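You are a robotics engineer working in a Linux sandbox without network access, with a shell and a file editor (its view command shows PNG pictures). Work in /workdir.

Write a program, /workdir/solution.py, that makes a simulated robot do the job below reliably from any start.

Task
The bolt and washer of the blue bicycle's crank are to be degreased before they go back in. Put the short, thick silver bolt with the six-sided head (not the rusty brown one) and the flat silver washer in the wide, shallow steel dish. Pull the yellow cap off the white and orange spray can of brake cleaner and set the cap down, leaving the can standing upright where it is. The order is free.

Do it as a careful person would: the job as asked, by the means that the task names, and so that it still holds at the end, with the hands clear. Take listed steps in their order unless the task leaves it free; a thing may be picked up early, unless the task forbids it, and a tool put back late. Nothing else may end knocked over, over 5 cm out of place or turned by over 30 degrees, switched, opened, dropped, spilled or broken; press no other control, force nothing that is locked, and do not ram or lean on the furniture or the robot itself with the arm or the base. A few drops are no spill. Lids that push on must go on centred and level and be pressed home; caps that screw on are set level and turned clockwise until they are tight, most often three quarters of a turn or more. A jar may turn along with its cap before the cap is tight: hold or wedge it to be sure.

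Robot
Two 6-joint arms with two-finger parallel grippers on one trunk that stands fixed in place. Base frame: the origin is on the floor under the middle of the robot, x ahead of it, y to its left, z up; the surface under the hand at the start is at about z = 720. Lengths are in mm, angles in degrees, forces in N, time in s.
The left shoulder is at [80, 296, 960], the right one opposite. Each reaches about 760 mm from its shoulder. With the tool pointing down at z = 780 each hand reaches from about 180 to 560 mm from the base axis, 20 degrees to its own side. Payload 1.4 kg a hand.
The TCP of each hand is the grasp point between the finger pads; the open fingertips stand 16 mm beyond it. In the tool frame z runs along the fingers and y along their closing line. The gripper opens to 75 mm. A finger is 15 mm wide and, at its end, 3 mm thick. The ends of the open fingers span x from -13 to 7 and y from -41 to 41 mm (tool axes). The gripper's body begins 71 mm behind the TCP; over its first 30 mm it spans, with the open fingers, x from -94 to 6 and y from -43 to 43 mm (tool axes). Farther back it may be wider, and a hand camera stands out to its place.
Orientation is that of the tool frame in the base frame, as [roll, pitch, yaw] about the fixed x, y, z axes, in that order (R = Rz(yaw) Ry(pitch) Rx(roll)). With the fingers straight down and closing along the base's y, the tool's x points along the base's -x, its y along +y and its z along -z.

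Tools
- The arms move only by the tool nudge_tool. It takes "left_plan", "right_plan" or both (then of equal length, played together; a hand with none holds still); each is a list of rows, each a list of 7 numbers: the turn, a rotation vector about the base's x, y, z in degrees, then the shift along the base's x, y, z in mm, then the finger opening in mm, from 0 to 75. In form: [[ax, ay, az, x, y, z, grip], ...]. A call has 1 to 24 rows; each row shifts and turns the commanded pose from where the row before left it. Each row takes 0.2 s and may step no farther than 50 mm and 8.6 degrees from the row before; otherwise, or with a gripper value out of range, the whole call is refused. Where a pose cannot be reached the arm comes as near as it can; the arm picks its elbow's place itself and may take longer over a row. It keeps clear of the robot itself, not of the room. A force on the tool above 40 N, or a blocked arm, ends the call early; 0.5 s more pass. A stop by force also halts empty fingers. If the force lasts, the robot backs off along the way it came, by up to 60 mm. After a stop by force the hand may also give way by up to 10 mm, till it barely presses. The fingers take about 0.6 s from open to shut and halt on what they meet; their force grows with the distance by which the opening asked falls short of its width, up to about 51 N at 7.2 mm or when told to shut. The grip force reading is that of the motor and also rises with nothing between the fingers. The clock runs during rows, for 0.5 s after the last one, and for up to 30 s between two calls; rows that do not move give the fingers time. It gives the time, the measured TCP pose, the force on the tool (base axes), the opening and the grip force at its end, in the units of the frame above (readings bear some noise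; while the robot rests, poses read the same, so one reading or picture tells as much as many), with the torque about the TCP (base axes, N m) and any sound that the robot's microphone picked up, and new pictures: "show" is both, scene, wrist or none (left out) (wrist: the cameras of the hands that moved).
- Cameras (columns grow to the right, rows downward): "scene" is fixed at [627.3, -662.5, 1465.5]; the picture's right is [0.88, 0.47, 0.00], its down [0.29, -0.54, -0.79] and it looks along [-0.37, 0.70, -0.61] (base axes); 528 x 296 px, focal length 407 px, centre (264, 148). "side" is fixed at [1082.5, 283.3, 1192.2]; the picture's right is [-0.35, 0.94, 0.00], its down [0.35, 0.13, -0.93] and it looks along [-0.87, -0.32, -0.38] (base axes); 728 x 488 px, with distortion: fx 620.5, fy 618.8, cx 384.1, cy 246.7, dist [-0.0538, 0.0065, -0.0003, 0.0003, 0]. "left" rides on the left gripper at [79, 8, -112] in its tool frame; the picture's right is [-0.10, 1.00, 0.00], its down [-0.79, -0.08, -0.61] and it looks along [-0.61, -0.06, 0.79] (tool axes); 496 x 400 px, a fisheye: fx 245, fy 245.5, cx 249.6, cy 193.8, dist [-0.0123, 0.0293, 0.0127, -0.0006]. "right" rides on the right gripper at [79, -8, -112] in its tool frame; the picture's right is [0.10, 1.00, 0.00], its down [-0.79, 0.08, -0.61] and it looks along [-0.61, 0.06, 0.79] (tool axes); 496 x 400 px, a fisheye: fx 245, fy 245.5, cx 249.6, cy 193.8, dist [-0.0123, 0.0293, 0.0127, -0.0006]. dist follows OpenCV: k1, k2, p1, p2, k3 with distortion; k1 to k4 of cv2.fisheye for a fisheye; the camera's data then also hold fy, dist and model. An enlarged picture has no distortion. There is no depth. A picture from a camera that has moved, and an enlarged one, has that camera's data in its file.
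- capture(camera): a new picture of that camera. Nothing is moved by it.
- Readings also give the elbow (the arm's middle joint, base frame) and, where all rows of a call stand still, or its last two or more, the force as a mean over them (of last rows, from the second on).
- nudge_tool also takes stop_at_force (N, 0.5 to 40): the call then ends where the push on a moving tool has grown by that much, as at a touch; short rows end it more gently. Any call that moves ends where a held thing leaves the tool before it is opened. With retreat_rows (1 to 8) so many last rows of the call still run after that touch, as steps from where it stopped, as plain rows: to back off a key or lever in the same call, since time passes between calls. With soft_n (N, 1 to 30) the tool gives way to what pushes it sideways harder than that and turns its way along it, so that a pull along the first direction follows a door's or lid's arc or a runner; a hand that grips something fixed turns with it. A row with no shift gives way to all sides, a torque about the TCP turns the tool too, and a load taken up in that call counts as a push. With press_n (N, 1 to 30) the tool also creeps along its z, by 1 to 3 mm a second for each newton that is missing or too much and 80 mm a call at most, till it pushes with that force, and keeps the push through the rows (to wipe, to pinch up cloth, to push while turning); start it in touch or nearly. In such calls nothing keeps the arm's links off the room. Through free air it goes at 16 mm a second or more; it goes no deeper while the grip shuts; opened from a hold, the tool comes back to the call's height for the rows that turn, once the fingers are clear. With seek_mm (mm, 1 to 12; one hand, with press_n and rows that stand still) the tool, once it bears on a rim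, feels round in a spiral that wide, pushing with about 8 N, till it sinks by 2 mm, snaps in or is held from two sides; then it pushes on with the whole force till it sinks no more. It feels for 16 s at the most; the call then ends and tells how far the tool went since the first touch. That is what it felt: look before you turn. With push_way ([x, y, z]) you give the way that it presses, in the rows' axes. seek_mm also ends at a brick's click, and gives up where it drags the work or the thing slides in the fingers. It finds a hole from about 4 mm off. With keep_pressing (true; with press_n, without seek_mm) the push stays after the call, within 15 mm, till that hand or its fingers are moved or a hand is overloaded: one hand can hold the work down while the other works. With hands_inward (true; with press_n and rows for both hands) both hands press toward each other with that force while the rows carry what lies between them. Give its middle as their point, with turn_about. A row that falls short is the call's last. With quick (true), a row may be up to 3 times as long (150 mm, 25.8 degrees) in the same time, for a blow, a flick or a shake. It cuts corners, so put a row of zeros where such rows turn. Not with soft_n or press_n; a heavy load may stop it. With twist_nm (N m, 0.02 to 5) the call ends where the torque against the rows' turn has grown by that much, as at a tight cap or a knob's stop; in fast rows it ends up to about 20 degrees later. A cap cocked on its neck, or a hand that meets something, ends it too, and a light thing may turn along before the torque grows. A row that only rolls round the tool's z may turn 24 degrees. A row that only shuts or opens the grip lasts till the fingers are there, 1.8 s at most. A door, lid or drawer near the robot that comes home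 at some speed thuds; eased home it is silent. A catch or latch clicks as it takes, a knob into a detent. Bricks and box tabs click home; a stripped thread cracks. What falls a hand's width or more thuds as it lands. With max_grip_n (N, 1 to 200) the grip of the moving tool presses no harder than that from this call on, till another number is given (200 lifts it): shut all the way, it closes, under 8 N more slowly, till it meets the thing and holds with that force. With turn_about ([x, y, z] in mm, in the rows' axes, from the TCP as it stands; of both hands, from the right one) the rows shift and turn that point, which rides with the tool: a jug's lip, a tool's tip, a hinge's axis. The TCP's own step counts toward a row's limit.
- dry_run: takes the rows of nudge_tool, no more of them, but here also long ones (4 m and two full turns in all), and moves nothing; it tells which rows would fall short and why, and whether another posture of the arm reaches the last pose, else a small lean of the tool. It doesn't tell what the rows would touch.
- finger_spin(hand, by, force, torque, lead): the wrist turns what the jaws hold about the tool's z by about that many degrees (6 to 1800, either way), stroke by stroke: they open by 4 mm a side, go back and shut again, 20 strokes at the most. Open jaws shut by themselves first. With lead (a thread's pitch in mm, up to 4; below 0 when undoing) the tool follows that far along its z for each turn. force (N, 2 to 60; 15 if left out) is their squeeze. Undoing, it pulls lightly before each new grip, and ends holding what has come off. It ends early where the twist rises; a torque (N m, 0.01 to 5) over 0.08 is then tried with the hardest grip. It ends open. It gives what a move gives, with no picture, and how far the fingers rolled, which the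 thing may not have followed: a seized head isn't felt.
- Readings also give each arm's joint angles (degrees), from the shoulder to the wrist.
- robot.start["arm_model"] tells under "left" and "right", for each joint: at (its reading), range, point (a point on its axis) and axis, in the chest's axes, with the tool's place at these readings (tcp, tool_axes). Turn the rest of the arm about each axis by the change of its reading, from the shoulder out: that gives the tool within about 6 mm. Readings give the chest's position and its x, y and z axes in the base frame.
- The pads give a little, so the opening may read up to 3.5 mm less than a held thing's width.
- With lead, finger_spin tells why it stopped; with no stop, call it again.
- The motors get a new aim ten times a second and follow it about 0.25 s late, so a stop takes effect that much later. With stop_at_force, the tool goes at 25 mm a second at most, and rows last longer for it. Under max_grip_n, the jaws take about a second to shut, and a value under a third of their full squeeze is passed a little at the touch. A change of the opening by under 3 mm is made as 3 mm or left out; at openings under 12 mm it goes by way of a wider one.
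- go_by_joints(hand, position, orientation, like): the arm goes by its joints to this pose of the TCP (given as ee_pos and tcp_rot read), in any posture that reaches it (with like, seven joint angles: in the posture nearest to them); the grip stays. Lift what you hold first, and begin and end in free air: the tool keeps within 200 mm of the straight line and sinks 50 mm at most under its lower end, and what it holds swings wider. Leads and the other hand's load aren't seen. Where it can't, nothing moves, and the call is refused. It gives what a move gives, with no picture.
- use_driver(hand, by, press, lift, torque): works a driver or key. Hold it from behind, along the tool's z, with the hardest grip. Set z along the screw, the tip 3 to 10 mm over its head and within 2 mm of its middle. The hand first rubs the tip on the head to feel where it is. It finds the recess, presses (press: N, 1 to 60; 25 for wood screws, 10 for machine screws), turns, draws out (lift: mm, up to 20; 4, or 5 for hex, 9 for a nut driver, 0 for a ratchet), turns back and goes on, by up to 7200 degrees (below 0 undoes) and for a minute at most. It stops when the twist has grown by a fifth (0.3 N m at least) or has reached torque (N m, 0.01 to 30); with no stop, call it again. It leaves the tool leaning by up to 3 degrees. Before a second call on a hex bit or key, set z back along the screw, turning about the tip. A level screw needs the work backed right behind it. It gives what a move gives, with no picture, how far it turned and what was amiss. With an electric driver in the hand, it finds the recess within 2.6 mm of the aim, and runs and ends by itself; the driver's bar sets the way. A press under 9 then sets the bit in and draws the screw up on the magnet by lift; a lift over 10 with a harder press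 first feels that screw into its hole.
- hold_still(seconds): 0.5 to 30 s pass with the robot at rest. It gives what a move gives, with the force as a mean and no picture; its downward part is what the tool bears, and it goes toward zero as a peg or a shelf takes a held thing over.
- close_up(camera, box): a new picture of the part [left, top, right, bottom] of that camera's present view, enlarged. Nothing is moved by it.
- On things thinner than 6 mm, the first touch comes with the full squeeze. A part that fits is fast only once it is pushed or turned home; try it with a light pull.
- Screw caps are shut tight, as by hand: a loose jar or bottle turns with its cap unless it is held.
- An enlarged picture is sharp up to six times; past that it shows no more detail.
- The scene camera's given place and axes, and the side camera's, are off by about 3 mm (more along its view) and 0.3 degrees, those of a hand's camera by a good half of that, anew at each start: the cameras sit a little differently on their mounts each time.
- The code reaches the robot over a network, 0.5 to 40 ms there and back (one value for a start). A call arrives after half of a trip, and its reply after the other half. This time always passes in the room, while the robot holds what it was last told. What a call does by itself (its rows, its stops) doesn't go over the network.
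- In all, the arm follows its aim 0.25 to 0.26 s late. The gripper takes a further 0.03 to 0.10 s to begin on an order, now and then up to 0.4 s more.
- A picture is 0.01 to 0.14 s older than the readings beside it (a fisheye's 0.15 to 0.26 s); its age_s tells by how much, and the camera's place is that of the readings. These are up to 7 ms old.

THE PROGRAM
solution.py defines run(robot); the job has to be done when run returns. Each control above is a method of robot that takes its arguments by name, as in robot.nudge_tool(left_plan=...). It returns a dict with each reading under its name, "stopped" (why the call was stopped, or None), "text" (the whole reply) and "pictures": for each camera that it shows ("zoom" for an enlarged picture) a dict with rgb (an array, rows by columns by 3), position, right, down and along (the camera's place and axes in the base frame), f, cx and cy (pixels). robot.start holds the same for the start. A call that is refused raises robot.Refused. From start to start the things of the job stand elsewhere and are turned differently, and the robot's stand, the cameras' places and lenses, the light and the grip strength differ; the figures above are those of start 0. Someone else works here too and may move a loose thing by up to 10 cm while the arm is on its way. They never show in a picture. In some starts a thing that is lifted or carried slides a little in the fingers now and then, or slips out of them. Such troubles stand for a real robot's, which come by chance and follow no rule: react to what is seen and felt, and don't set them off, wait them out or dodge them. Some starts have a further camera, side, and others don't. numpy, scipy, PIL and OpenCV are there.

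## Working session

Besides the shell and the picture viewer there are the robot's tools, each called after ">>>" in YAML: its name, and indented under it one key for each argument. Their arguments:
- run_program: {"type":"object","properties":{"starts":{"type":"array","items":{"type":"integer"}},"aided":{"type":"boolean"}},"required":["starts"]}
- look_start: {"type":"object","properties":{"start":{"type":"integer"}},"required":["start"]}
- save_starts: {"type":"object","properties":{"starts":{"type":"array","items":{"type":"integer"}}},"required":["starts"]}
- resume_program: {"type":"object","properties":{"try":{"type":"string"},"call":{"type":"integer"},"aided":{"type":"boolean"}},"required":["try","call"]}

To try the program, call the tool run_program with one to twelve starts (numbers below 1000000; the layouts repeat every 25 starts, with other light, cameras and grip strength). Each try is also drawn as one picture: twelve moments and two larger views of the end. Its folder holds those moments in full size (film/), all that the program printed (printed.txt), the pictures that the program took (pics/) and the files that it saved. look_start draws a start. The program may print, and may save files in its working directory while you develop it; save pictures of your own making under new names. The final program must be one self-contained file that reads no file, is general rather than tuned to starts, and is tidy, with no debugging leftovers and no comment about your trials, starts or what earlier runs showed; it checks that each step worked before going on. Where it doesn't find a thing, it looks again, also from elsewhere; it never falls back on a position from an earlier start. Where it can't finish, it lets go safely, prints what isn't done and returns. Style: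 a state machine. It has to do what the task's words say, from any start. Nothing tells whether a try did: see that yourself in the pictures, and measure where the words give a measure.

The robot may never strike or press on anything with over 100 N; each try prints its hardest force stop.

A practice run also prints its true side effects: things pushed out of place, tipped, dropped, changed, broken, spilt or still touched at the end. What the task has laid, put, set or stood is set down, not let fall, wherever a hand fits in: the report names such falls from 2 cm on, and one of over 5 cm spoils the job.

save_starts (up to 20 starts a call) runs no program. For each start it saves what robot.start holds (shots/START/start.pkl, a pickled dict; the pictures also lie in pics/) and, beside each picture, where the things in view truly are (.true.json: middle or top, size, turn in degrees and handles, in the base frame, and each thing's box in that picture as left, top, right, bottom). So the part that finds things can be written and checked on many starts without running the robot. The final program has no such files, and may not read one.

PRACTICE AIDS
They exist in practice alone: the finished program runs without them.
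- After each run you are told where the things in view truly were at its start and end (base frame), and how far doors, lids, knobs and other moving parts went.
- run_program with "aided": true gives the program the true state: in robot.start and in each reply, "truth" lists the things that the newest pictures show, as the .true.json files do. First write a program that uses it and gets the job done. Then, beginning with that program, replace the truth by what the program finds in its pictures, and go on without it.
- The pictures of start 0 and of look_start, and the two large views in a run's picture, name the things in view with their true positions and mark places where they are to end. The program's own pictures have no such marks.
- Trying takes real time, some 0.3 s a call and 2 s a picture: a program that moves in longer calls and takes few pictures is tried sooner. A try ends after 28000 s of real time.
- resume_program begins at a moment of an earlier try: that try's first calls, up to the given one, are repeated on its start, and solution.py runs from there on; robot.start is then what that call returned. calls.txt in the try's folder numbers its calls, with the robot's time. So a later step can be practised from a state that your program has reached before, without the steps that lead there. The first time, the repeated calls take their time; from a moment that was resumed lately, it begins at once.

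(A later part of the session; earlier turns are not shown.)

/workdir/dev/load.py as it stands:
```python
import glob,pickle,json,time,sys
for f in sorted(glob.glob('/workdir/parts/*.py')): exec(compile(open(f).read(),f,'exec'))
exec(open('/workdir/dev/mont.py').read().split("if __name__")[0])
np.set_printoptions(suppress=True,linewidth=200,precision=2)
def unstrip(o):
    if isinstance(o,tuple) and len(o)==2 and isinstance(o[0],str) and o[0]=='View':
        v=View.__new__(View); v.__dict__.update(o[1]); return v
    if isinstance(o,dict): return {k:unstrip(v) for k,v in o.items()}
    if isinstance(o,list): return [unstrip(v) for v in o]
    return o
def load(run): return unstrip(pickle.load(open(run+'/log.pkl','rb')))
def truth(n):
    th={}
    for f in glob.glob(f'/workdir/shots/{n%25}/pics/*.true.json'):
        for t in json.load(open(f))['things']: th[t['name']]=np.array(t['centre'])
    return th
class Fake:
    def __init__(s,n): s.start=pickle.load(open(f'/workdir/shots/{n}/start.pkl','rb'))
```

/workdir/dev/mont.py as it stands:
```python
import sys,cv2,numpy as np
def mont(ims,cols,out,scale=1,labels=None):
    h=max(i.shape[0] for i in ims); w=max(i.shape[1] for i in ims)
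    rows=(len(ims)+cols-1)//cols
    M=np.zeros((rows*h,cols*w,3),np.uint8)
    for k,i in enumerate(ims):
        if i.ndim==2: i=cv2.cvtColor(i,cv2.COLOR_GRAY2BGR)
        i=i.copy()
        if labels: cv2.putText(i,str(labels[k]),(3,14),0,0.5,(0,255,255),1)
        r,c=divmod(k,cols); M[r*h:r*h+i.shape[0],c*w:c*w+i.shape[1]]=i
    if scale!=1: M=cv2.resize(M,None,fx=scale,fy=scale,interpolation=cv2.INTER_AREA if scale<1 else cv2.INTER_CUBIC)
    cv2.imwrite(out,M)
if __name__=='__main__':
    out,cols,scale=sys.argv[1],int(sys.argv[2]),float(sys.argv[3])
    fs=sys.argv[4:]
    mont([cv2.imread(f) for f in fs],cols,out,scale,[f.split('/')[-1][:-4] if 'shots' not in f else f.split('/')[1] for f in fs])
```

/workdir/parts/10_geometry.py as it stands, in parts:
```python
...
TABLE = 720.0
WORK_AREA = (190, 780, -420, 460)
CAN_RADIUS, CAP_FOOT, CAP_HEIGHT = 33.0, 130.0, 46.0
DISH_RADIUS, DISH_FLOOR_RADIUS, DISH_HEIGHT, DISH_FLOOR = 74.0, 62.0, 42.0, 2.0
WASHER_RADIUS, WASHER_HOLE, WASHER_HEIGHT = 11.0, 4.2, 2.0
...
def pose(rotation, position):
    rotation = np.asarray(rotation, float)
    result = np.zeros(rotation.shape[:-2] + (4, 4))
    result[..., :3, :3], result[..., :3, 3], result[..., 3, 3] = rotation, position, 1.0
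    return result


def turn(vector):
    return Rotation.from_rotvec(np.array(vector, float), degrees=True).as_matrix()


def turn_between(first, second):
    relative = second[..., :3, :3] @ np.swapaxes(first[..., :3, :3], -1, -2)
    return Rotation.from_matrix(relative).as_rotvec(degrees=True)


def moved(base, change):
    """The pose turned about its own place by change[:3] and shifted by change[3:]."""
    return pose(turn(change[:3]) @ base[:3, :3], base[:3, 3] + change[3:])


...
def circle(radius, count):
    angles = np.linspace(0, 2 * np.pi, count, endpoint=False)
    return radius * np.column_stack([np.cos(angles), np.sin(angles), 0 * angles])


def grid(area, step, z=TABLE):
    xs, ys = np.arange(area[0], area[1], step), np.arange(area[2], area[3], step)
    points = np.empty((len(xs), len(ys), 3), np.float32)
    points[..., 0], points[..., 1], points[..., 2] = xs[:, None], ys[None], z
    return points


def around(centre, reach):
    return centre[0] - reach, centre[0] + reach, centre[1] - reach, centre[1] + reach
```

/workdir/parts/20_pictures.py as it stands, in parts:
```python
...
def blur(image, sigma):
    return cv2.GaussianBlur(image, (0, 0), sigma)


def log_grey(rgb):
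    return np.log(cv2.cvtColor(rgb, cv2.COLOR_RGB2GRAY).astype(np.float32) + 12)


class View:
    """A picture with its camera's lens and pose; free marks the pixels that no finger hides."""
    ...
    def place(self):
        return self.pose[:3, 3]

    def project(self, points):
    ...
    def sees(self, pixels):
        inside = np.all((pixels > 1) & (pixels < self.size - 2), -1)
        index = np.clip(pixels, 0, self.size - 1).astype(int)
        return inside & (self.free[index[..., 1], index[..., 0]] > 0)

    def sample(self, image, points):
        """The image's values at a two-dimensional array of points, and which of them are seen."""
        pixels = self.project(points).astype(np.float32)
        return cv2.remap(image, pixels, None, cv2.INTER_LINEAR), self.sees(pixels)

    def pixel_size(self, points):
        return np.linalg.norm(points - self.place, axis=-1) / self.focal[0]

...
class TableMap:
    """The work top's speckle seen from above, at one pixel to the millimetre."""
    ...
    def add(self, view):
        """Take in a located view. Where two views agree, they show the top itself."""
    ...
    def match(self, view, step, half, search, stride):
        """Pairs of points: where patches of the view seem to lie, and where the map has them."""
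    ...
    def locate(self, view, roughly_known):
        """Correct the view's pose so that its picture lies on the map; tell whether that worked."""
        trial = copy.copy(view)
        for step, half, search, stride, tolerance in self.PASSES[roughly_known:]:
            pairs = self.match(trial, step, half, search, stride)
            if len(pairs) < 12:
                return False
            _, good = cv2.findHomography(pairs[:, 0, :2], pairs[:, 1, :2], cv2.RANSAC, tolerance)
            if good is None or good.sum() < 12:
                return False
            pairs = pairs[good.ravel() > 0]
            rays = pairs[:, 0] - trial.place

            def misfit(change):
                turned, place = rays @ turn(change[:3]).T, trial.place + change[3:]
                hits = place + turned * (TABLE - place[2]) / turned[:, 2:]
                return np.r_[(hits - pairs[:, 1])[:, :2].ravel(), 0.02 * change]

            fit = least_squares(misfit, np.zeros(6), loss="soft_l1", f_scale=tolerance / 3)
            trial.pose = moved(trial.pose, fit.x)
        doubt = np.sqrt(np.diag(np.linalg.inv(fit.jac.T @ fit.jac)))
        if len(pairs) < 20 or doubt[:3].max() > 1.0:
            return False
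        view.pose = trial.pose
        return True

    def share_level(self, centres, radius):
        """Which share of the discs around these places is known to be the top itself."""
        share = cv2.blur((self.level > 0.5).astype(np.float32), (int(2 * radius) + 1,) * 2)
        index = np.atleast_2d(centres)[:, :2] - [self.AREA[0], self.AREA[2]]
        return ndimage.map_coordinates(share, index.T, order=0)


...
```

View /workdir/v/a.png

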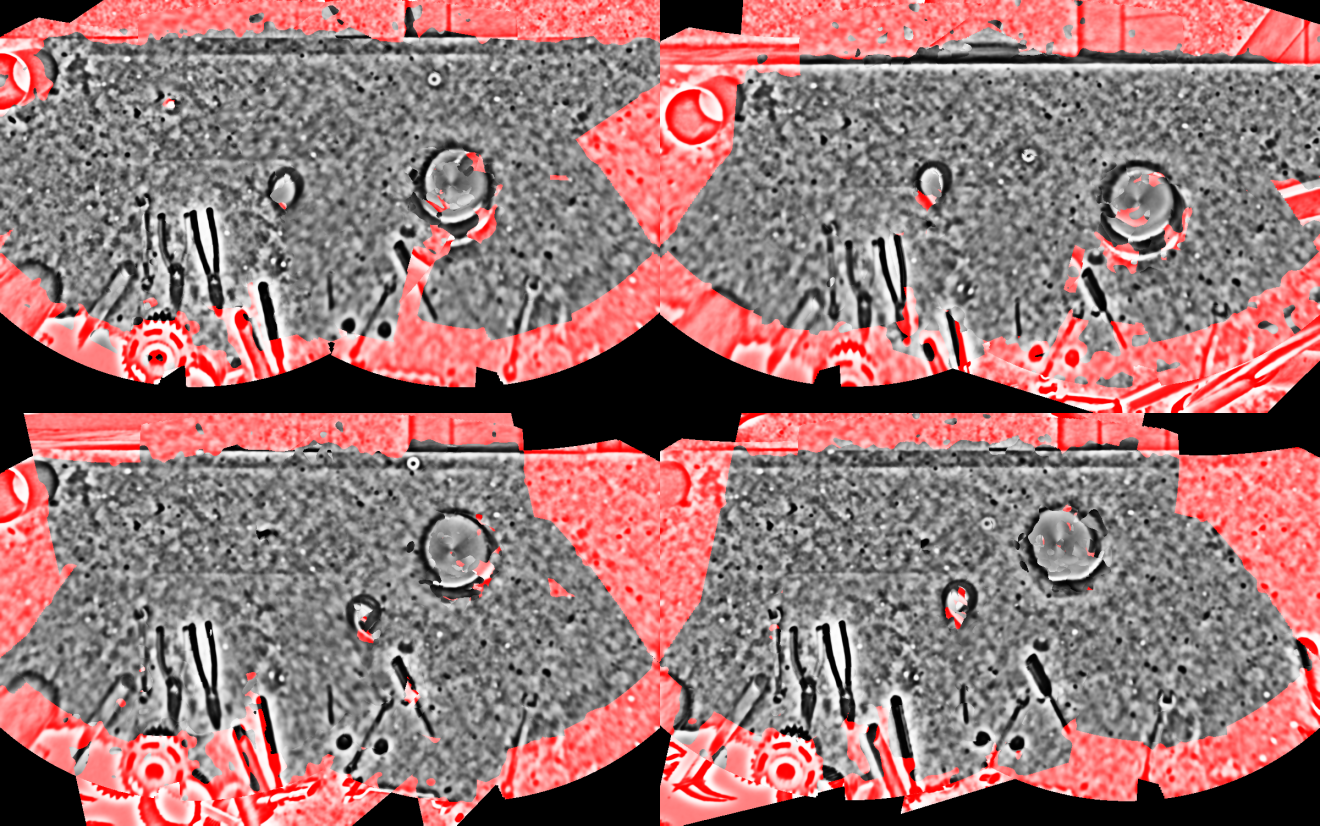

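View /workdir/v/b.png

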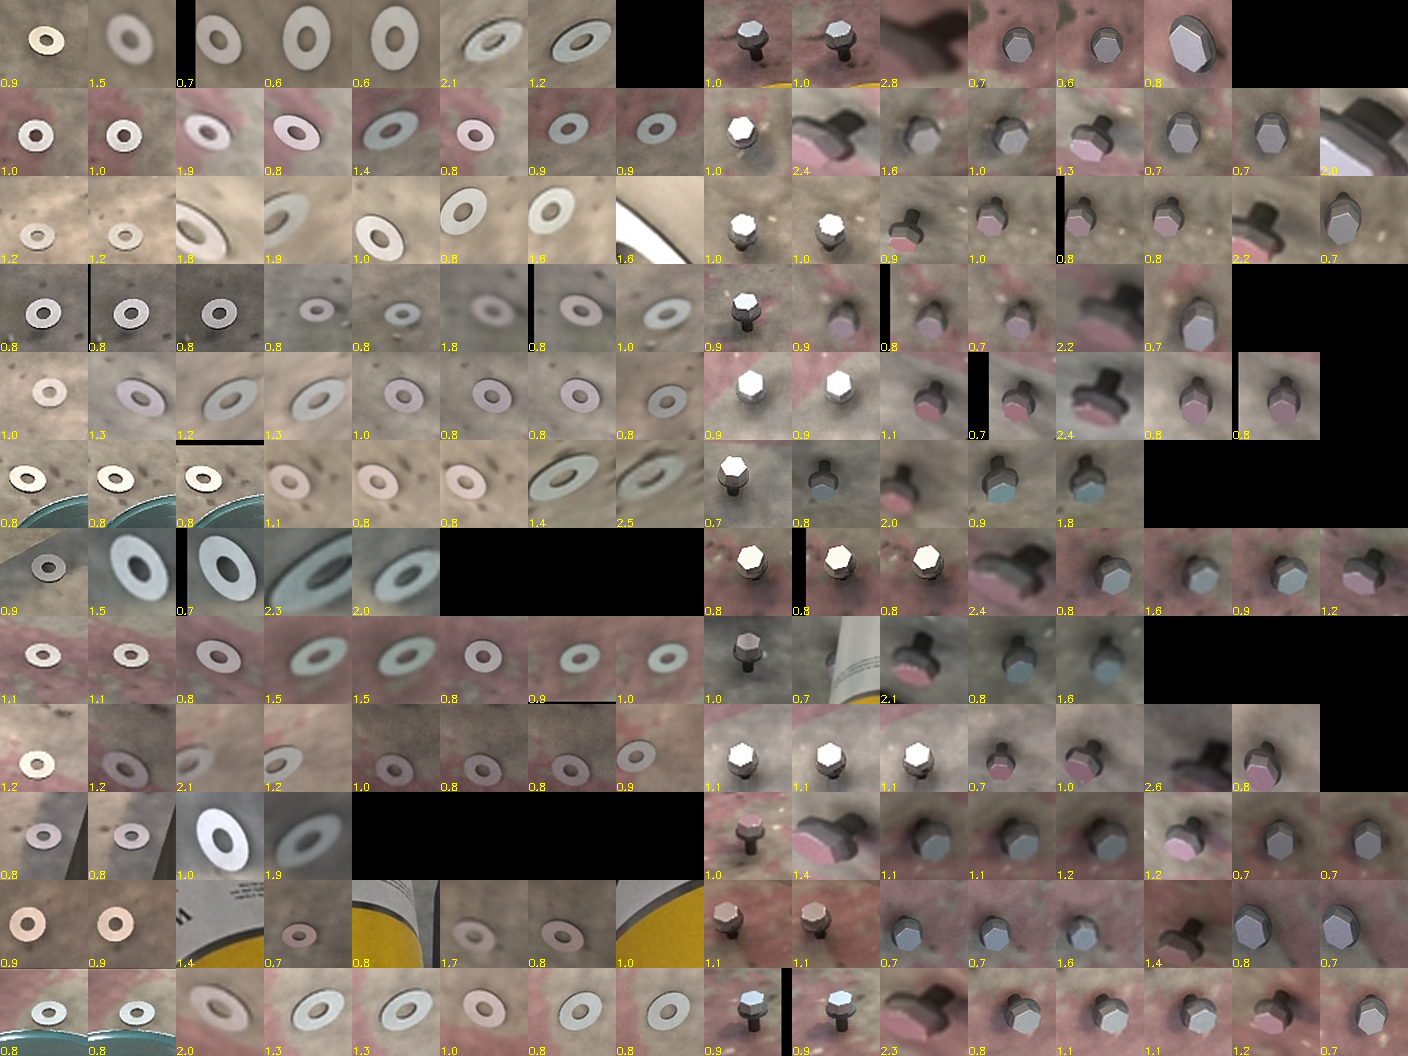

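```bash
cd /workdir; cat > parts/30_finding.py <<'E'
# ---------------------------------------------------------------------------------- finding things

@dataclass(frozen=True)
class Shape:
    """A thing made of coaxial cylinders (from, to, radius) about its middle.

    rings are further circles (along the axis, radius) that show as edges. lies lists the ways
    in which it can rest, as (height of the middle, rise of the axis). marks are level circles
    (height, radius) to look for all over the top. grain is the mm per pixel at which it is fitted.
    """
    name: str
    solids: tuple
    rings: tuple
    lies: tuple
    marks: tuple
    grain: float
    least_fit: float

    @property
    def size(self):
        circles = [(z, r) for low, high, r in self.solids for z in (low, high)] + list(self.rings)
        return max(np.hypot(z, r) for z, r in circles)

    def axes(self):
        for height, rise in self.lies:
            for heading in [0] if abs(rise) == 90 else range(0, 360, 15):
                yield height, turn([0, 0, heading]) @ turn([0, 90 - rise, 0])

    def edges(self, eye):
        """Short lines along the edges that are seen from eye, all in the thing's own frame."""
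        lines, spacing = [], 2 * self.grain
        bearing, distance = np.arctan2(eye[1], eye[0]), np.hypot(*eye[:2])
        for z, radius in [(z, r) for low, high, r in self.solids for z in (low, high)] + list(self.rings):
            ring = circle(radius, int(2 * np.pi * radius / spacing)) + (0, 0, z)
            lines.append(np.stack([ring, np.roll(ring, 1, 0)], 1))
        for (low, high, radius), side in itertools.product(self.solids, (-1, 1)):
            if distance > radius:
                angle = bearing + side * np.arccos(radius / distance)
                heights = np.linspace(low, high, int((high - low) / spacing) + 2)
                flank = np.outer(heights, [0, 0, 1]) + radius * np.array([np.cos(angle), np.sin(angle), 0])
                lines.append(np.stack([flank[:-1], flank[1:]], 1))
        lines = np.vstack(lines)
        middles = lines.mean(1)
        ways = unit(eye - middles)
        sight = middles + np.linspace(0.01, 1.4, 60)[:, None, None] ** 2 * self.size * ways
        radial, hidden = np.hypot(sight[..., 0], sight[..., 1]), np.zeros(len(lines), bool)
        for low, high, radius in self.solids:
            hidden |= ((sight[..., 2] > low) & (sight[..., 2] < high) & (radial < radius - 0.2)).any(0)
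        return lines[~hidden]


WASHER = Shape("washer", (), ((0.8, WASHER_RADIUS), (0.8, WASHER_HOLE)), ((1.0, 90),),
               ((2.0, WASHER_RADIUS), (2.0, WASHER_HOLE)), 0.4, 0.45)
BOLT = Shape("bolt", ((-15.0, -1.0, 4.0), (-1.0, 1.0, 9.5), (1.0, 9.0, 7.5)), (),
             ((15.0, 90), (9.0, -90), (9.3, 21), (9.4, -14)), ((24.0, 7.5), (15.0, 9.5)), 0.45, 0.35)
DISH = Shape("dish", (), ((0.0, DISH_RADIUS),), ((DISH_HEIGHT, 90),), ((DISH_HEIGHT, DISH_RADIUS),), 1.0, 0.3)
CAN = Shape("can", ((-85.0, 45.0, CAN_RADIUS), (45.0, 86.0, CAN_RADIUS)), (), ((88.0, 90),), (), 0.9, 0.3)


@dataclass
class Found:
    place: np.ndarray
    axis: np.ndarray
    fit: float


def unit(vectors):
    return vectors / np.linalg.norm(vectors, axis=-1, keepdims=True)


def edge_field(rgb, seen, floor):
    """Each pixel's edge as a doubled direction, of length one where the edge is distinct."""
    image = blur(np.log(rgb.astype(np.float32) + 12), 1.0)
    down, right = (cv2.Sobel(image, cv2.CV_32F, *order, scale=1 / 8) for order in ((0, 1), (1, 0)))
    field = np.dstack([(down ** 2 - right ** 2).mean(2), 2 * (down * right).mean(2)])
    strength = (down ** 2 + right ** 2).mean(2)
    usable = cv2.erode(seen.astype(np.uint8), np.ones((5, 5), np.uint8))
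    return field * (usable / (strength + floor ** 2))[..., None]


def stencil(lines, half):
    """What edge_field shows of these lines, which are in pixels from the stencil's middle."""
    way = (lines[:, 1] - lines[:, 0]) @ [1, 1j]
    doubled = -way ** 2 / (abs(way) + 1e-9) / abs(way).sum()
    result, places = np.zeros((2 * half + 1,) * 2, complex), lines.mean(1) + half
    for corner in itertools.product((0, 1), repeat=2):
        index = np.floor(places).astype(int) + corner
        np.add.at(result, tuple(np.clip(index, 0, 2 * half).T), doubled * (1 - abs(index - places)).prod(1))
    return np.dstack([result.real, result.imag]).astype(np.float32)


def outline_fits(view, shape, near, places):
    """How well the shape's outline fits the view, for each way it can lie and each of the places."""
    middle = np.r_[near[:2], TABLE + shape.lies[0][0]]
    sight = middle - view.place
    first = unit(np.cross(sight, [0.1, 1.0, 0.0]))
    across = np.array([first, np.cross(unit(sight), first)])

    def flat(points):
        rays = points - view.place
        return rays @ across.T * (sight @ sight / (rays @ sight))[..., None] / shape.grain

    shifts = flat(places + (0, 0, shape.lies[0][0]))
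    half = int(1.25 * shape.size / shape.grain) + int(8 / shape.grain)
    reach = int(abs(shifts).max()) + 2
    steps = np.arange(-half - reach, half + reach + 1) * shape.grain
    points = middle + steps[:, None, None] * across[0] + steps[None, :, None] * across[1]
    excess = shape.grain / view.pixel_size(middle)
    field = edge_field(*view.sample(blur(view.rgb, 0.5 * excess) if excess > 1.3 else view.rgb, points), 0.02)
    index = (shifts[..., ::-1] + reach).astype(np.float32)
    fits = []
    for height, rotation in shape.axes():
        centre = np.r_[near[:2], TABLE + height]
        lines = flat(shape.edges((view.place - centre) @ rotation) @ rotation.T + centre)
        fit = cv2.matchTemplate(field, stencil(lines, half), cv2.TM_CCORR)
        fits.append(cv2.remap(fit, index, None, cv2.INTER_LINEAR))
    return np.array(fits)


def fit_shape(views, shape, near, reach):
    """The shape's best fit within reach of a place, judged by the views that show it best."""
    middle = np.r_[near[:2], TABLE + shape.lies[0][0]]
    views = [view for view in views if view.sees(view.project(middle))]
    views = sorted(views, key=lambda view: view.pixel_size(middle))[:6]
    if not views:
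        return None
    places = grid(around(near, reach), shape.grain)
    fits = np.sort([outline_fits(view, shape, near, places) for view in views], 0)[-3:].mean(0)
    way, i, j = np.unravel_index(fits.argmax(), fits.shape)
    height, rotation = list(shape.axes())[way]
    return Found(places[i, j] + (0, 0, height), rotation[:, 2], float(fits.max()))


def peaks(score, places, count, apart):
    score, found = score.copy(), []
    for _ in range(count):
        found.append(places[np.unravel_index(score.argmax(), score.shape)])
        score[np.linalg.norm(places - found[-1], axis=-1) < apart] = -np.inf
    return found


def mark_scores(views, shape, area):
    """All over the area, how well the shape's level circles show in the views."""
    step = 2 * shape.grain
    coarse, scores = grid(area, step)[::10, ::10], []
    for view in views:
        score = np.zeros(grid(area, step).shape[:2], np.float32)
        rows, columns = np.nonzero(view.sees(view.project(coarse)))
        if len(rows):
            part = np.s_[max(rows.min() - 2, 0) * 10:(rows.max() + 3) * 10,
                         max(columns.min() - 2, 0) * 10:(columns.max() + 3) * 10]
            for height, radius in shape.marks:
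                field = edge_field(*view.sample(view.rgb, grid(area, step, TABLE + height)[part]), 0.02)
                ring, half = circle(radius / step, 200)[:, :2], int(radius / step) + 2
                field = np.pad(field, ((half, half), (half, half), (0, 0)))
                kernel = stencil(np.stack([ring, np.roll(ring, 1, 0)], 1), half)
                score[part] += cv2.matchTemplate(field, kernel, cv2.TM_CCORR) / len(shape.marks)
        scores.append(ndimage.maximum_filter(score, 3))
    return np.sort(scores, 0)[-3:].mean(0), grid(area, step)


def yellow(rgb):
    red, green, blue = np.moveaxis(rgb.astype(np.float32) + 1, -1, 0)
    return ((blue < 0.55 * green) & (green > 0.58 * red) & (green < 1.1 * red) & (red > 50)).astype(np.float32)


def cap_scores(views, area, foot):
    """All over the area, how much of a cap with its foot at this height would be yellow."""
    places, scores = grid(area, 4), []
    samples = np.vstack([circle(26, 8) + (0, 0, foot + z) for z in (6, 22, 38)])
    for view in views:
        mask = yellow(view.rgb)
        values, seen = np.moveaxis([view.sample(mask, places + sample) for sample in samples], 1, 0)
        scores.append((values * seen).mean(0))
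    return np.sort(scores, 0)[-4:].mean(0), places


E
cat > dev/t6.py <<'E'
exec(open('dev/load.py').read())
for n in map(int,sys.argv[1:]):
    D=load(f'runs/006_start{n}'); th=truth(n)
    tiles=D['scene']+[t for h in D['hand'] for t in h['tiles']]; wide=[View(D['start']['pictures']['scene'])]+[h['view'] for h in D['hand']]
    for shape,name,views,k in ((WASHER,'22 mm washer',tiles,4),(BOLT,'crank bolt',tiles,5),(DISH,'parts dish',wide,2),(CAN,'brake cleaner can',wide,2)):
        t=time.time()
        sc,pl=mark_scores(views,shape,WORK_AREA) if shape is not CAN else cap_scores(views,WORK_AREA,CAP_FOOT)
        t1=time.time()-t; out=[]
        for p in peaks(sc,pl,k,2*shape.size):
            f=fit_shape(views,shape,p,8 if shape.grain<.5 else 14); s=sc[(pl==p).all(-1)][0]
            e=f.place[:2]-th[name][:2]
            out.append('%.2f/%.2f'%(s,f.fit)+(str(e.round(1)) if np.linalg.norm(e)<20 else '(%d,%d)'%tuple(p[:2]))+('L' if f.axis[2]<.9 else ''))
        print(n,shape.name,'%.1f %.1f'%(t1,time.time()-t),*out)
E
python3 dev/t6.py 1 2 3 5 7 8 > /tmp/a & python3 dev/t6.py 9 10 12 16 19 21 > /tmp/b; wait; cat /tmp/a /tmp/b | sort -k2,2 -s
```

```text
1 bolt 3.1 6.5 0.72/0.50(290,192)L 0.72/0.68[-1.4  2.9] 0.55/0.37(704,-165) 0.50/0.40(723,107) 0.49/0.34(667,-316)
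2 bolt 2.7 5.9 0.73/0.67[-0.6 -2.7] 0.59/0.46(406,43)L 0.45/0.35(722,100) 0.43/0.28(716,39)L 0.41/0.30(703,-171)
3 bolt 3.0 6.5 0.64/0.44(708,-180) 0.60/0.67[  0.4 -11.4] 0.59/0.41(287,-20)L 0.50/0.37(725,90) 0.42/0.27(515,-358)L
5 bolt 3.2 6.5 0.62/0.62[2.6 5.7] 0.60/0.44(579,51)L 0.52/0.31(765,73) 0.41/0.30(683,72)L 0.38/0.36(754,-171)
7 bolt 3.0 6.1 0.64/0.62[-0.3  4.5] 0.55/0.46(384,31)L 0.44/0.42(770,100)L 0.42/0.27(302,-285) 0.40/0.35(753,-127)
8 bolt 2.8 5.7 0.66/0.56(392,133)L 0.50/0.64[-2.5 -9.8] 0.37/0.30(422,122) 0.35/0.43(748,-90) 0.34/0.29(750,402)L
9 bolt 3.0 6.1 0.73/0.67[-1.3  5.2] 0.56/0.43(239,167)L 0.47/0.42(654,-75) 0.45/0.27(707,-115)L 0.43/0.38(719,93)
10 bolt 2.7 6.2 0.57/0.29(421,81)L 0.56/0.39(754,-115) 0.54/0.56[-4.5  1.2] 0.41/0.37(764,93) 0.35/0.28(421,49)
12 bolt 3.0 6.4 0.62/0.59[10.5 -6.4] 0.59/0.45(397,20)L 0.56/0.44(763,-176) 0.53/0.36(585,-350)L 0.47/0.30(712,-137)L
16 bolt 3.2 6.6 0.66/0.62[-1.8  0.5] 0.51/0.39(730,100) 0.43/0.33(707,-168) 0.43/0.34(241,157)L 0.42/0.33(722,40)
19 bolt 3.1 5.9 0.70/0.67[  4.8 -10. ] 0.54/0.35(569,50)L 0.39/0.31(755,-140) 0.38/0.38(489,-47) 0.37/0.35(774,-337)L
21 bolt 2.9 6.1 0.64/0.68[-2.3  3.2] 0.58/0.43(343,-14)L 0.49/0.26(725,60) 0.47/0.34(352,16)L 0.46/0.44(655,-174)L
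1 can 0.3 0.4 1.00/0.72[-3.9  0.5] 0.12/0.03(682,-140)
2 can 0.3 0.4 1.00/0.70[-3.4 -5.4] 0.12/-0.00(670,-164)
3 can 0.3 0.4 1.00/0.69[ -1.8 -15.9] 0.17/0.07(662,-164)
5 can 0.3 0.4 0.33/0.40[1.3 4.4] 0.09/0.04(734,-216)
7 can 0.3 0.4 0.25/0.42[-0.4  1.7] 0.07/0.05(746,-192)
8 can 0.3 0.4 1.00/0.77[-4.6 -9.7] 0.05/0.04(750,-132)
9 can 0.3 0.4 1.00/0.75[-2.8  3.3] 0.10/0.07(654,-136)
10 can 0.3 0.5 1.00/0.75[-5.   0.6] 0.18/0.06(666,-128)
12 can 0.3 0.4 0.54/0.52[  7.6 -10.3] 0.14/0.05(678,-164)
16 can 0.3 0.5 1.00/0.72[-2.  -1.7] 0.10/-0.03(750,-204)
19 can 0.3 0.4 1.00/0.74[ 4.3 -9.9] 0.06/0.12(722,-348)
21 can 0.3 0.4 1.00/0.74[-3.8  1.4] 0.11/0.06(690,-180)
1 dish 0.2 0.3 0.66/0.57[-2. -1.] 0.27/0.12(536,-170)
2 dish 0.2 0.2 0.64/0.61[-3. -9.] 0.28/0.32(750,-302)
3 dish 0.2 0.3 0.61/0.59[ -2. -18.] 0.25/0.20(686,-54)
5 dish 0.2 0.3 0.65/0.55[3. 4.] 0.27/0.25(650,-146)
7 dish 0.2 0.3 0.61/0.57[0. 3.] 0.20/0.16(378,36)
8 dish 0.1 0.2 0.66/0.52[ -2. -10.] 0.24/0.16(372,110)
9 dish 0.2 0.3 0.68/0.61[-2.  3.] 0.25/0.23(514,238)
10 dish 0.2 0.3 0.64/0.58[-2.  1.] 0.25/0.19(318,-88)
12 dish 0.2 0.3 0.62/0.54[  8. -13.] 0.24/0.18(642,52)
16 dish 0.2 0.3 0.64/0.57[ 2. -1.] 0.31/0.40(752,-312)
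19 dish 0.2 0.3 0.65/0.60[ 6. -9.] 0.23/0.16(382,96)
21 dish 0.2 0.3 0.73/0.66[-2.  3.] 0.27/0.28(728,-336)
1 washer 4.3 4.5 0.97/0.97[-3.2 -0.4] 0.58/0.36(610,-317) 0.58/0.57(742,100) 0.54/0.56(660,-337)
2 washer 3.5 3.7 0.97/0.90[-1.8 -5. ] 0.58/0.56(742,94) 0.54/0.46(670,107) 0.48/0.30(628,-90)
3 washer 3.9 4.1 0.93/0.80[  1.2 -14. ] 0.58/0.38(614,-332) 0.57/0.55(745,84) 0.57/0.41(674,97)
5 washer 3.9 4.2 0.97/0.96[1.4 3.6] 0.50/0.32(733,-130) 0.50/0.28(214,-199) 0.46/0.34(699,86)
7 washer 4.0 4.2 0.92/0.81[1.8 4.2] 0.55/0.61(771,111) 0.50/0.28(557,-212) 0.49/0.31(732,-84)
8 washer 3.8 4.0 0.95/0.91[-2.4 -9.4] 0.57/0.37(578,-56) 0.49/0.34(729,-49) 0.46/0.24(530,-333)
9 washer 4.0 4.2 0.97/0.94[-1.  4.] 0.58/0.58(746,152) 0.57/0.34(610,-267) 0.55/0.57(674,167)
10 washer 3.5 3.7 0.97/0.92[-3.4  0.8] 0.66/0.37(559,7) 0.59/0.32(568,32) 0.54/0.36(663,395)
12 washer 4.0 4.2 0.94/0.91[ 11.6 -10.4] 0.57/0.33(673,-327) 0.52/0.45(726,100) 0.49/0.26(545,-298)
16 washer 4.0 4.2 0.96/0.93[0.8 0.4] 0.58/0.57(749,94) 0.58/0.41(610,-320) 0.58/0.41(675,111)
19 washer 4.1 4.3 0.96/0.90[ 4.8 -9.6] 0.57/0.34(720,-332) 0.48/0.28(738,-96) 0.46/0.35(372,-236)
21 washer 3.8 4.0 0.96/0.95[-2.8  1.4] 0.60/0.56(743,51) 0.57/0.35(610,-368) 0.49/0.35(383,-114)
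```

```bash
cd /workdir; python3 - <<'E'
s=open('parts/20_pictures.py').read()
s=s.replace('''            rays = pairs[:, 0] - trial.place

            def misfit(change):
                turned, place = rays @ turn(change[:3]).T, trial.place + change[3:]
                hits = place + turned * (TABLE - place[2]) / turned[:, 2:]
                return np.r_[(hits - pairs[:, 1])[:, :2].ravel(), 0.02 * change]
''','''
            def misfit(change):
                hits = trial.recast(pairs[:, 0], change)
                return np.r_[(hits - pairs[:, 1])[:, :2].ravel(), 0.02 * change]
''')
s=s.replace('''    def pixel_size(self''','''    def recast(self, points, change):
        """Where the rays to these points would meet the top if the camera were moved by change."""
        rays, place = (points - self.place) @ turn(change[:3]).T, self.place + change[3:]
        return place + rays * (TABLE - place[2]) / rays[:, 2:]

    def pixel_size(self''')
s=s.replace('''    def share_level(''','''    def scene_error(self, scene, views):
        """The change of the scene camera's pose that makes its map agree best with located views."""
        matches = [self.match(view, *self.PASSES[-1][:4]) for view in views]
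        matches = [pairs[np.linalg.norm(pairs[:, 0] - pairs[:, 1], axis=1) < 1.5] for pairs in matches]

        def misfit(changes):
            first, *others = changes.reshape(-1, 6)
            gaps = [view.recast(pairs[:, 0], change) - scene.recast(pairs[:, 1], first)
                    for view, pairs, change in zip(views, matches, others)]
            return np.r_[np.vstack(gaps)[:, :2].ravel(), first[:3], first[3:] / 8]

        return least_squares(misfit, np.zeros(6 + 6 * len(views)), loss="soft_l1", f_scale=0.5).x[:6]

    def share_level(''')
open('parts/20_pictures.py','w').write(s)
E
cat > dev/t7.py <<'E'
exec(open('dev/load.py').read())
ims=[]
for n in map(int,sys.argv[1:]):
    D=load(f'runs/006_start{n}'); th=truth(n); sc=View(D['start']['pictures']['scene'])
    M=TableMap(D['scene']); vs=[h['view'] for h in D['hand']]
    e2=M.scene_error(sc,vs[:2]); e=M.scene_error(sc,vs)
    def rms(M):
        p=np.vstack([M.match(v,1,18,5,18) for v in vs[:2]]); d=np.linalg.norm(p[:,0]-p[:,1],axis=1); return np.median(d)
    r0=rms(M); old=[v.pose.copy() for v in vs[:2]]
    for t in D['scene']: t.pose=moved(t.pose,e)
    M=TableMap(D['scene']); ok=[M.locate(v,False) for v in vs[:2]]
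    f=fit_shape(D['scene'],WASHER,th['22 mm washer'],20)
    print(n,e2[:3],e,'%.2f %.2f'%(r0,rms(M)),(f.place-th['22 mm washer'])[:2],turn_between(old[0],vs[0].pose),vs[0].place[2]-old[0][2,3])
    for arm in ('left','right'):
        hs=[h for h in D['hand'] if h['arm']==arm]; v=hs[0]['tips']; v.pose=hs[0]['mount']
        im=np.max([h['tips'].rgb for h in hs],0)[...,::-1].copy()
        for s in(-1,1):
            u=v.project(np.array([7,s*37.5,16.])); c=cv2.getRectSubPix(im,(60,60),(float(u[0]),float(u[1]))); c=cv2.resize(c,None,fx=2,fy=2); cv2.drawMarker(c,(59,59),(0,255,0),0,8); ims.append(c)
mont(ims,12,'v/tips%s.png'%sys.argv[1]); print(v.pixel_size(np.array([7,37.5,16])))
E
python3 dev/t7.py 1 2 3 5 7 8 > /tmp/a & python3 dev/t7.py 9 10 12 16 19 21 > /tmp/b; wait; cat /tmp/a /tmp/b; python3 dev/mont.py v/a.png 1 1 v/tips1.png v/tips9.png
```

```text
numpy/_core/fromnumeric.py:3860: RuntimeWarning: Mean of empty slice.
  return _methods._mean(a, axis=axis, dtype=dtype,
numpy/_core/_methods.py:144: RuntimeWarning: invalid value encountered in scalar divide
  ret = ret.dtype.type(ret / rcount)
Traceback (most recent call last):
  File "/workdir/dev/t7.py", line 13, in <module>
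    print(n,e2[:3],e,'%.2f %.2f'%(r0,rms(M)),(f.place-th['22 mm washer'])[:2],turn_between(old[0],vs[0].pose),vs[0].place[2]-old[0][2,3])
                                              ^^^^^^^
AttributeError: 'NoneType' object has no attribute 'place'
numpy/_core/fromnumeric.py:3860: RuntimeWarning: Mean of empty slice.
  return _methods._mean(a, axis=axis, dtype=dtype,
numpy/_core/_methods.py:144: RuntimeWarning: invalid value encountered in scalar divide
  ret = ret.dtype.type(ret / rcount)
Traceback (most recent call last):
  File "/workdir/dev/t7.py", line 13, in <module>
    print(n,e2[:3],e,'%.2f %.2f'%(r0,rms(M)),(f.place-th['22 mm washer'])[:2],turn_between(old[0],vs[0].pose),vs[0].place[2]-old[0][2,3])
                                              ^^^^^^^
AttributeError: 'NoneType' object has no attribute 'place'
[ WARN:0@0.004] global loadsave.cpp:275 findDecoder imread_('v/tips1.png'): can't open/read file: check file path/integrity
[ WARN:0@0.004] global loadsave.cpp:275 findDecoder imread_('v/tips9.png'): can't open/read file: check file path/integrity
Traceback (most recent call last):
  File "/workdir/dev/mont.py", line 16, in <module>
    mont([cv2.imread(f) for f in fs],cols,out,scale,[f.split('/')[-1][:-4] if 'shots' not in f else f.split('/')[1] for f in fs])
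    ~~~~^^^^^^^^^^^^^^^^^^^^^^^^^^^^^^^^^^^^^^^^^^^^^^^^^^^^^^^^^^^^^^^^^^^^^^^^^^^^^^^^^^^^^^^^^^^^^^^^^^^^^^^^^^^^^^^^^^^^^^^^^
  File "/workdir/dev/mont.py", line 3, in mont
    h=max(i.shape[0] for i in ims); w=max(i.shape[1] for i in ims)
  File "/workdir/dev/mont.py", line 3, in <genexpr>
    h=max(i.shape[0] for i in ims); w=max(i.shape[1] for i in ims)
          ^^^^^^^
AttributeError: 'NoneType' object has no attribute 'shape'
```

```bash
cd /workdir; python3 - <<'E'
s=open('parts/20_pictures.py').read()
a=s.index("        def misfit(changes):"); b=s.index("    def share_level(")
s=s[:a]+'''        def misfit(changes):
            back = np.r_[-changes[:3], 0, 0, 0]
            gaps = [scene.recast(view.recast(pairs[:, 0], change), back) - pairs[:, 1]
                    for view, pairs, change in zip(views, matches, changes[3:].reshape(-1, 6))]
            return np.r_[np.vstack(gaps)[:, :2].ravel(), changes[:3]]

        fit = least_squares(misfit, np.zeros(3 + 6 * len(views)), loss="soft_l1", f_scale=0.5)
        return np.r_[fit.x[:3], 0, 0, 0]

'''+s[b:]
s=s.replace("The change of the scene camera's pose that","The turn of the scene camera that")
open('parts/20_pictures.py','w').write(s)
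E
python3 dev/t7.py 1 2 3 5 7 8 > /tmp/a & python3 dev/t7.py 9 10 12 16 19 21 > /tmp/b; wait; cat /tmp/a /tmp/b; python3 dev/mont.py v/a.png 1 1 v/tips1.png v/tips9.png
```

```text
1 [-0.11 -0.13  0.  ] [-0.07 -0.11  0.    0.    0.    0.  ] 0.33 0.26 [-1.2 -0.8] [-0.05  0.04 -0.07] -0.37694882781943306
2 [0.28 0.01 0.  ] [ 0.29 -0.02 -0.    0.    0.    0.  ] 0.38 0.25 [-2.4  0.8] [0.05 0.1  0.08] 2.105330534297309
3 [0.44 0.02 0.  ] [ 0.43  0.04 -0.    0.    0.    0.  ] 0.48 0.20 [-2.  -0.8] [0.04 0.3  0.1 ] 5.958424177162669
5 [0.02 0.01 0.  ] [ 0.02 -0.02 -0.    0.    0.    0.  ] 0.38 0.40 [1.6 4. ] [-0.01 -0.02 -0.  ] -0.3090896721673744
7 [ 0.08 -0.15 -0.  ] [ 0.09 -0.16  0.    0.    0.    0.  ] 0.27 0.24 [3.2 5.6] [0.04 0.08 0.08] 0.8751313985562774
8 [ 0.5  -0.24  0.  ] [ 0.5  -0.24  0.    0.    0.    0.  ] 0.88 0.28 [ 0.4 -4.4] [0.17 0.33 0.59] 2.2420146348486014
0.23266987587083485
9 [ 0.02 -0.05  0.  ] [ 0.03 -0.06 -0.    0.    0.    0.  ] 0.29 0.29 [-0.4  4.4] [0.02 0.02 0.03] 0.14699438013462895
10 [ 0.01 -0.02  0.  ] [ 0.01 -0.04  0.    0.    0.    0.  ] 0.21 0.21 [-3.2  0.8] [ 0.01 -0.01  0.01] -0.2295797492604379
12 [ 0.2   0.32 -0.  ] [ 0.23  0.3  -0.    0.    0.    0.  ] 0.56 0.31 [ 0.  -3.2] [-0.01 -0.05  0.12] 2.409428260067898
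16 [-0.3   0.21 -0.  ] [-0.26  0.24 -0.    0.    0.    0.  ] 0.59 0.29 [-1.6 -4.4] [-0.14  0.32  0.09] 2.7172755628917002
19 [0.41 0.11 0.  ] [ 0.46  0.1  -0.    0.    0.    0.  ] 0.46 0.28 [ 3.2 -2.4] [ 0.12 -0.12  0.29] 0.07819933512200805
21 [-0.11 -0.09 -0.  ] [-0.07 -0.1   0.    0.    0.    0.  ] 0.33 0.25 [-1.6  0.4] [-0.11 -0.06 -0.06] -0.6017952901672743
0.23247220192533016
```

View /workdir/v/a.png

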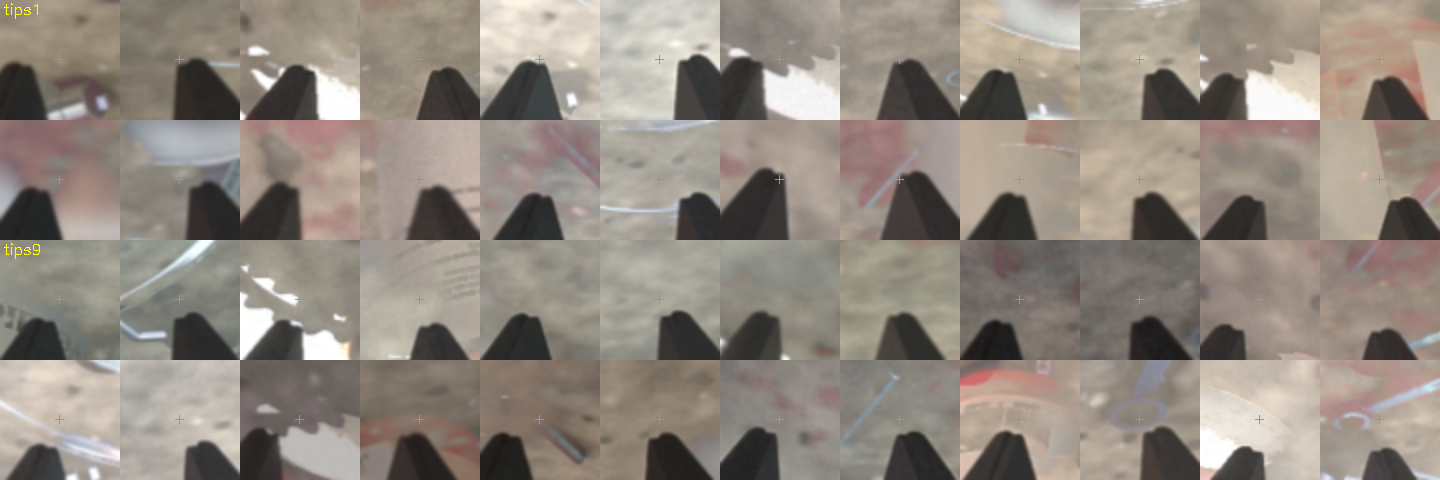

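```bash
cd /workdir; cat > dev/t8.py <<'E'
exec(open('dev/load.py').read())
def fingertip(views,opening,side):
    area=(-4,16,side*(opening/2+1.7)-9,side*(opening/2+1.7)+9); points=grid(area,0.1,16.0)
    grey=blur(np.max([v.sample(log_grey(v.rgb),points)[0] for v in views],0),1.5)
    dark=grey<(np.percentile(grey[:15],10)+np.percentile(grey,60))/2
    labels=ndimage.label(dark)[0]; finger=labels==np.bincount(labels[0][labels[0]>0]).argmax()
    last=np.nonzero(finger.sum(1)>=12)[0].max()
    return points[last,0,0], points[last-15:last-5][finger[last-15:last-5]][:,1].mean(), finger[last-10].sum()/10
R=[]
for n in [1,2,3,5,7,8,9,10,12,16,19,21]:
    D=load(f'runs/006_start{n}')
    for arm in ('left','right'):
        hs=[h for h in D['hand'] if h['arm']==arm]
        for h in hs: h['tips'].pose=h['mount']
        w=np.mean([h['width'] for h in hs])
        a,b=[fingertip([h['tips'] for h in hs],w,s) for s in(-1,1)]
        R.append([a[0],b[0],(a[1]+b[1])/2,(b[1]-a[1]-w)/2,a[2],b[2]])
R=np.array(R); print(R.T); print(R[::2].mean(0),R[1::2].mean(0),R.std(0)); print(hs[0]['mount'])
E
python3 dev/t8.py
```

```text
[[ 6.9   6.2   6.8   6.7   5.9   4.8   6.1   6.3   5.2   8.    5.2   4.7   4.7   4.    5.2   5.2   4.4   3.4   4.    5.3   5.6   5.6   5.5   3.3 ]
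 [ 6.8   6.2   7.    7.    5.4   4.9   6.3   6.2   4.8   8.1   5.1   4.9   5.1   4.    5.3   5.2   4.6   3.2   3.9   5.1   5.1   5.5   5.7   3.3 ]
 [-1.9   1.7   1.24 -1.27 -0.33 -0.86 -0.31  0.21  1.46  0.22 -0.32  1.13 -1.05  0.51 -0.34 -0.42 -1.33 -0.88 -0.24 -2.11 -2.   -0.08  0.09  0.15]
 [ 3.45  1.91  2.71  2.69  2.82  2.84  3.26  2.15  2.68  1.53  1.62  2.7   2.32  2.23  2.23  1.5   2.37  2.94  3.02  2.37  2.69  2.17  2.29  1.84]
 [ 3.9   3.3   3.8   3.6   3.9   3.3   3.8   3.3   3.8   3.5   3.7   3.6   4.3   3.2   3.8   3.5   3.8   3.7   3.8   3.2   3.8   3.5   3.8   3.4 ]
 [ 3.4   3.8   3.5   3.7   3.6   3.7   3.6   3.6   3.5   3.7   3.4   3.9   3.6   3.7   3.5   3.6   3.5   3.8   3.4   3.6   3.5   3.8   3.6   3.8 ]]
[ 5.46  5.43 -0.42  2.62  3.85  3.51] [ 5.29  5.3  -0.14  2.24  3.43  3.72] [1.11 1.15 1.02 0.51 0.26 0.14]
[[   0.1    -0.79   -0.61   79.24]
 [   1.      0.08    0.06   -7.76]
 [   0.     -0.61    0.79 -112.44]
 [   0.      0.      0.      1.  ]]
```

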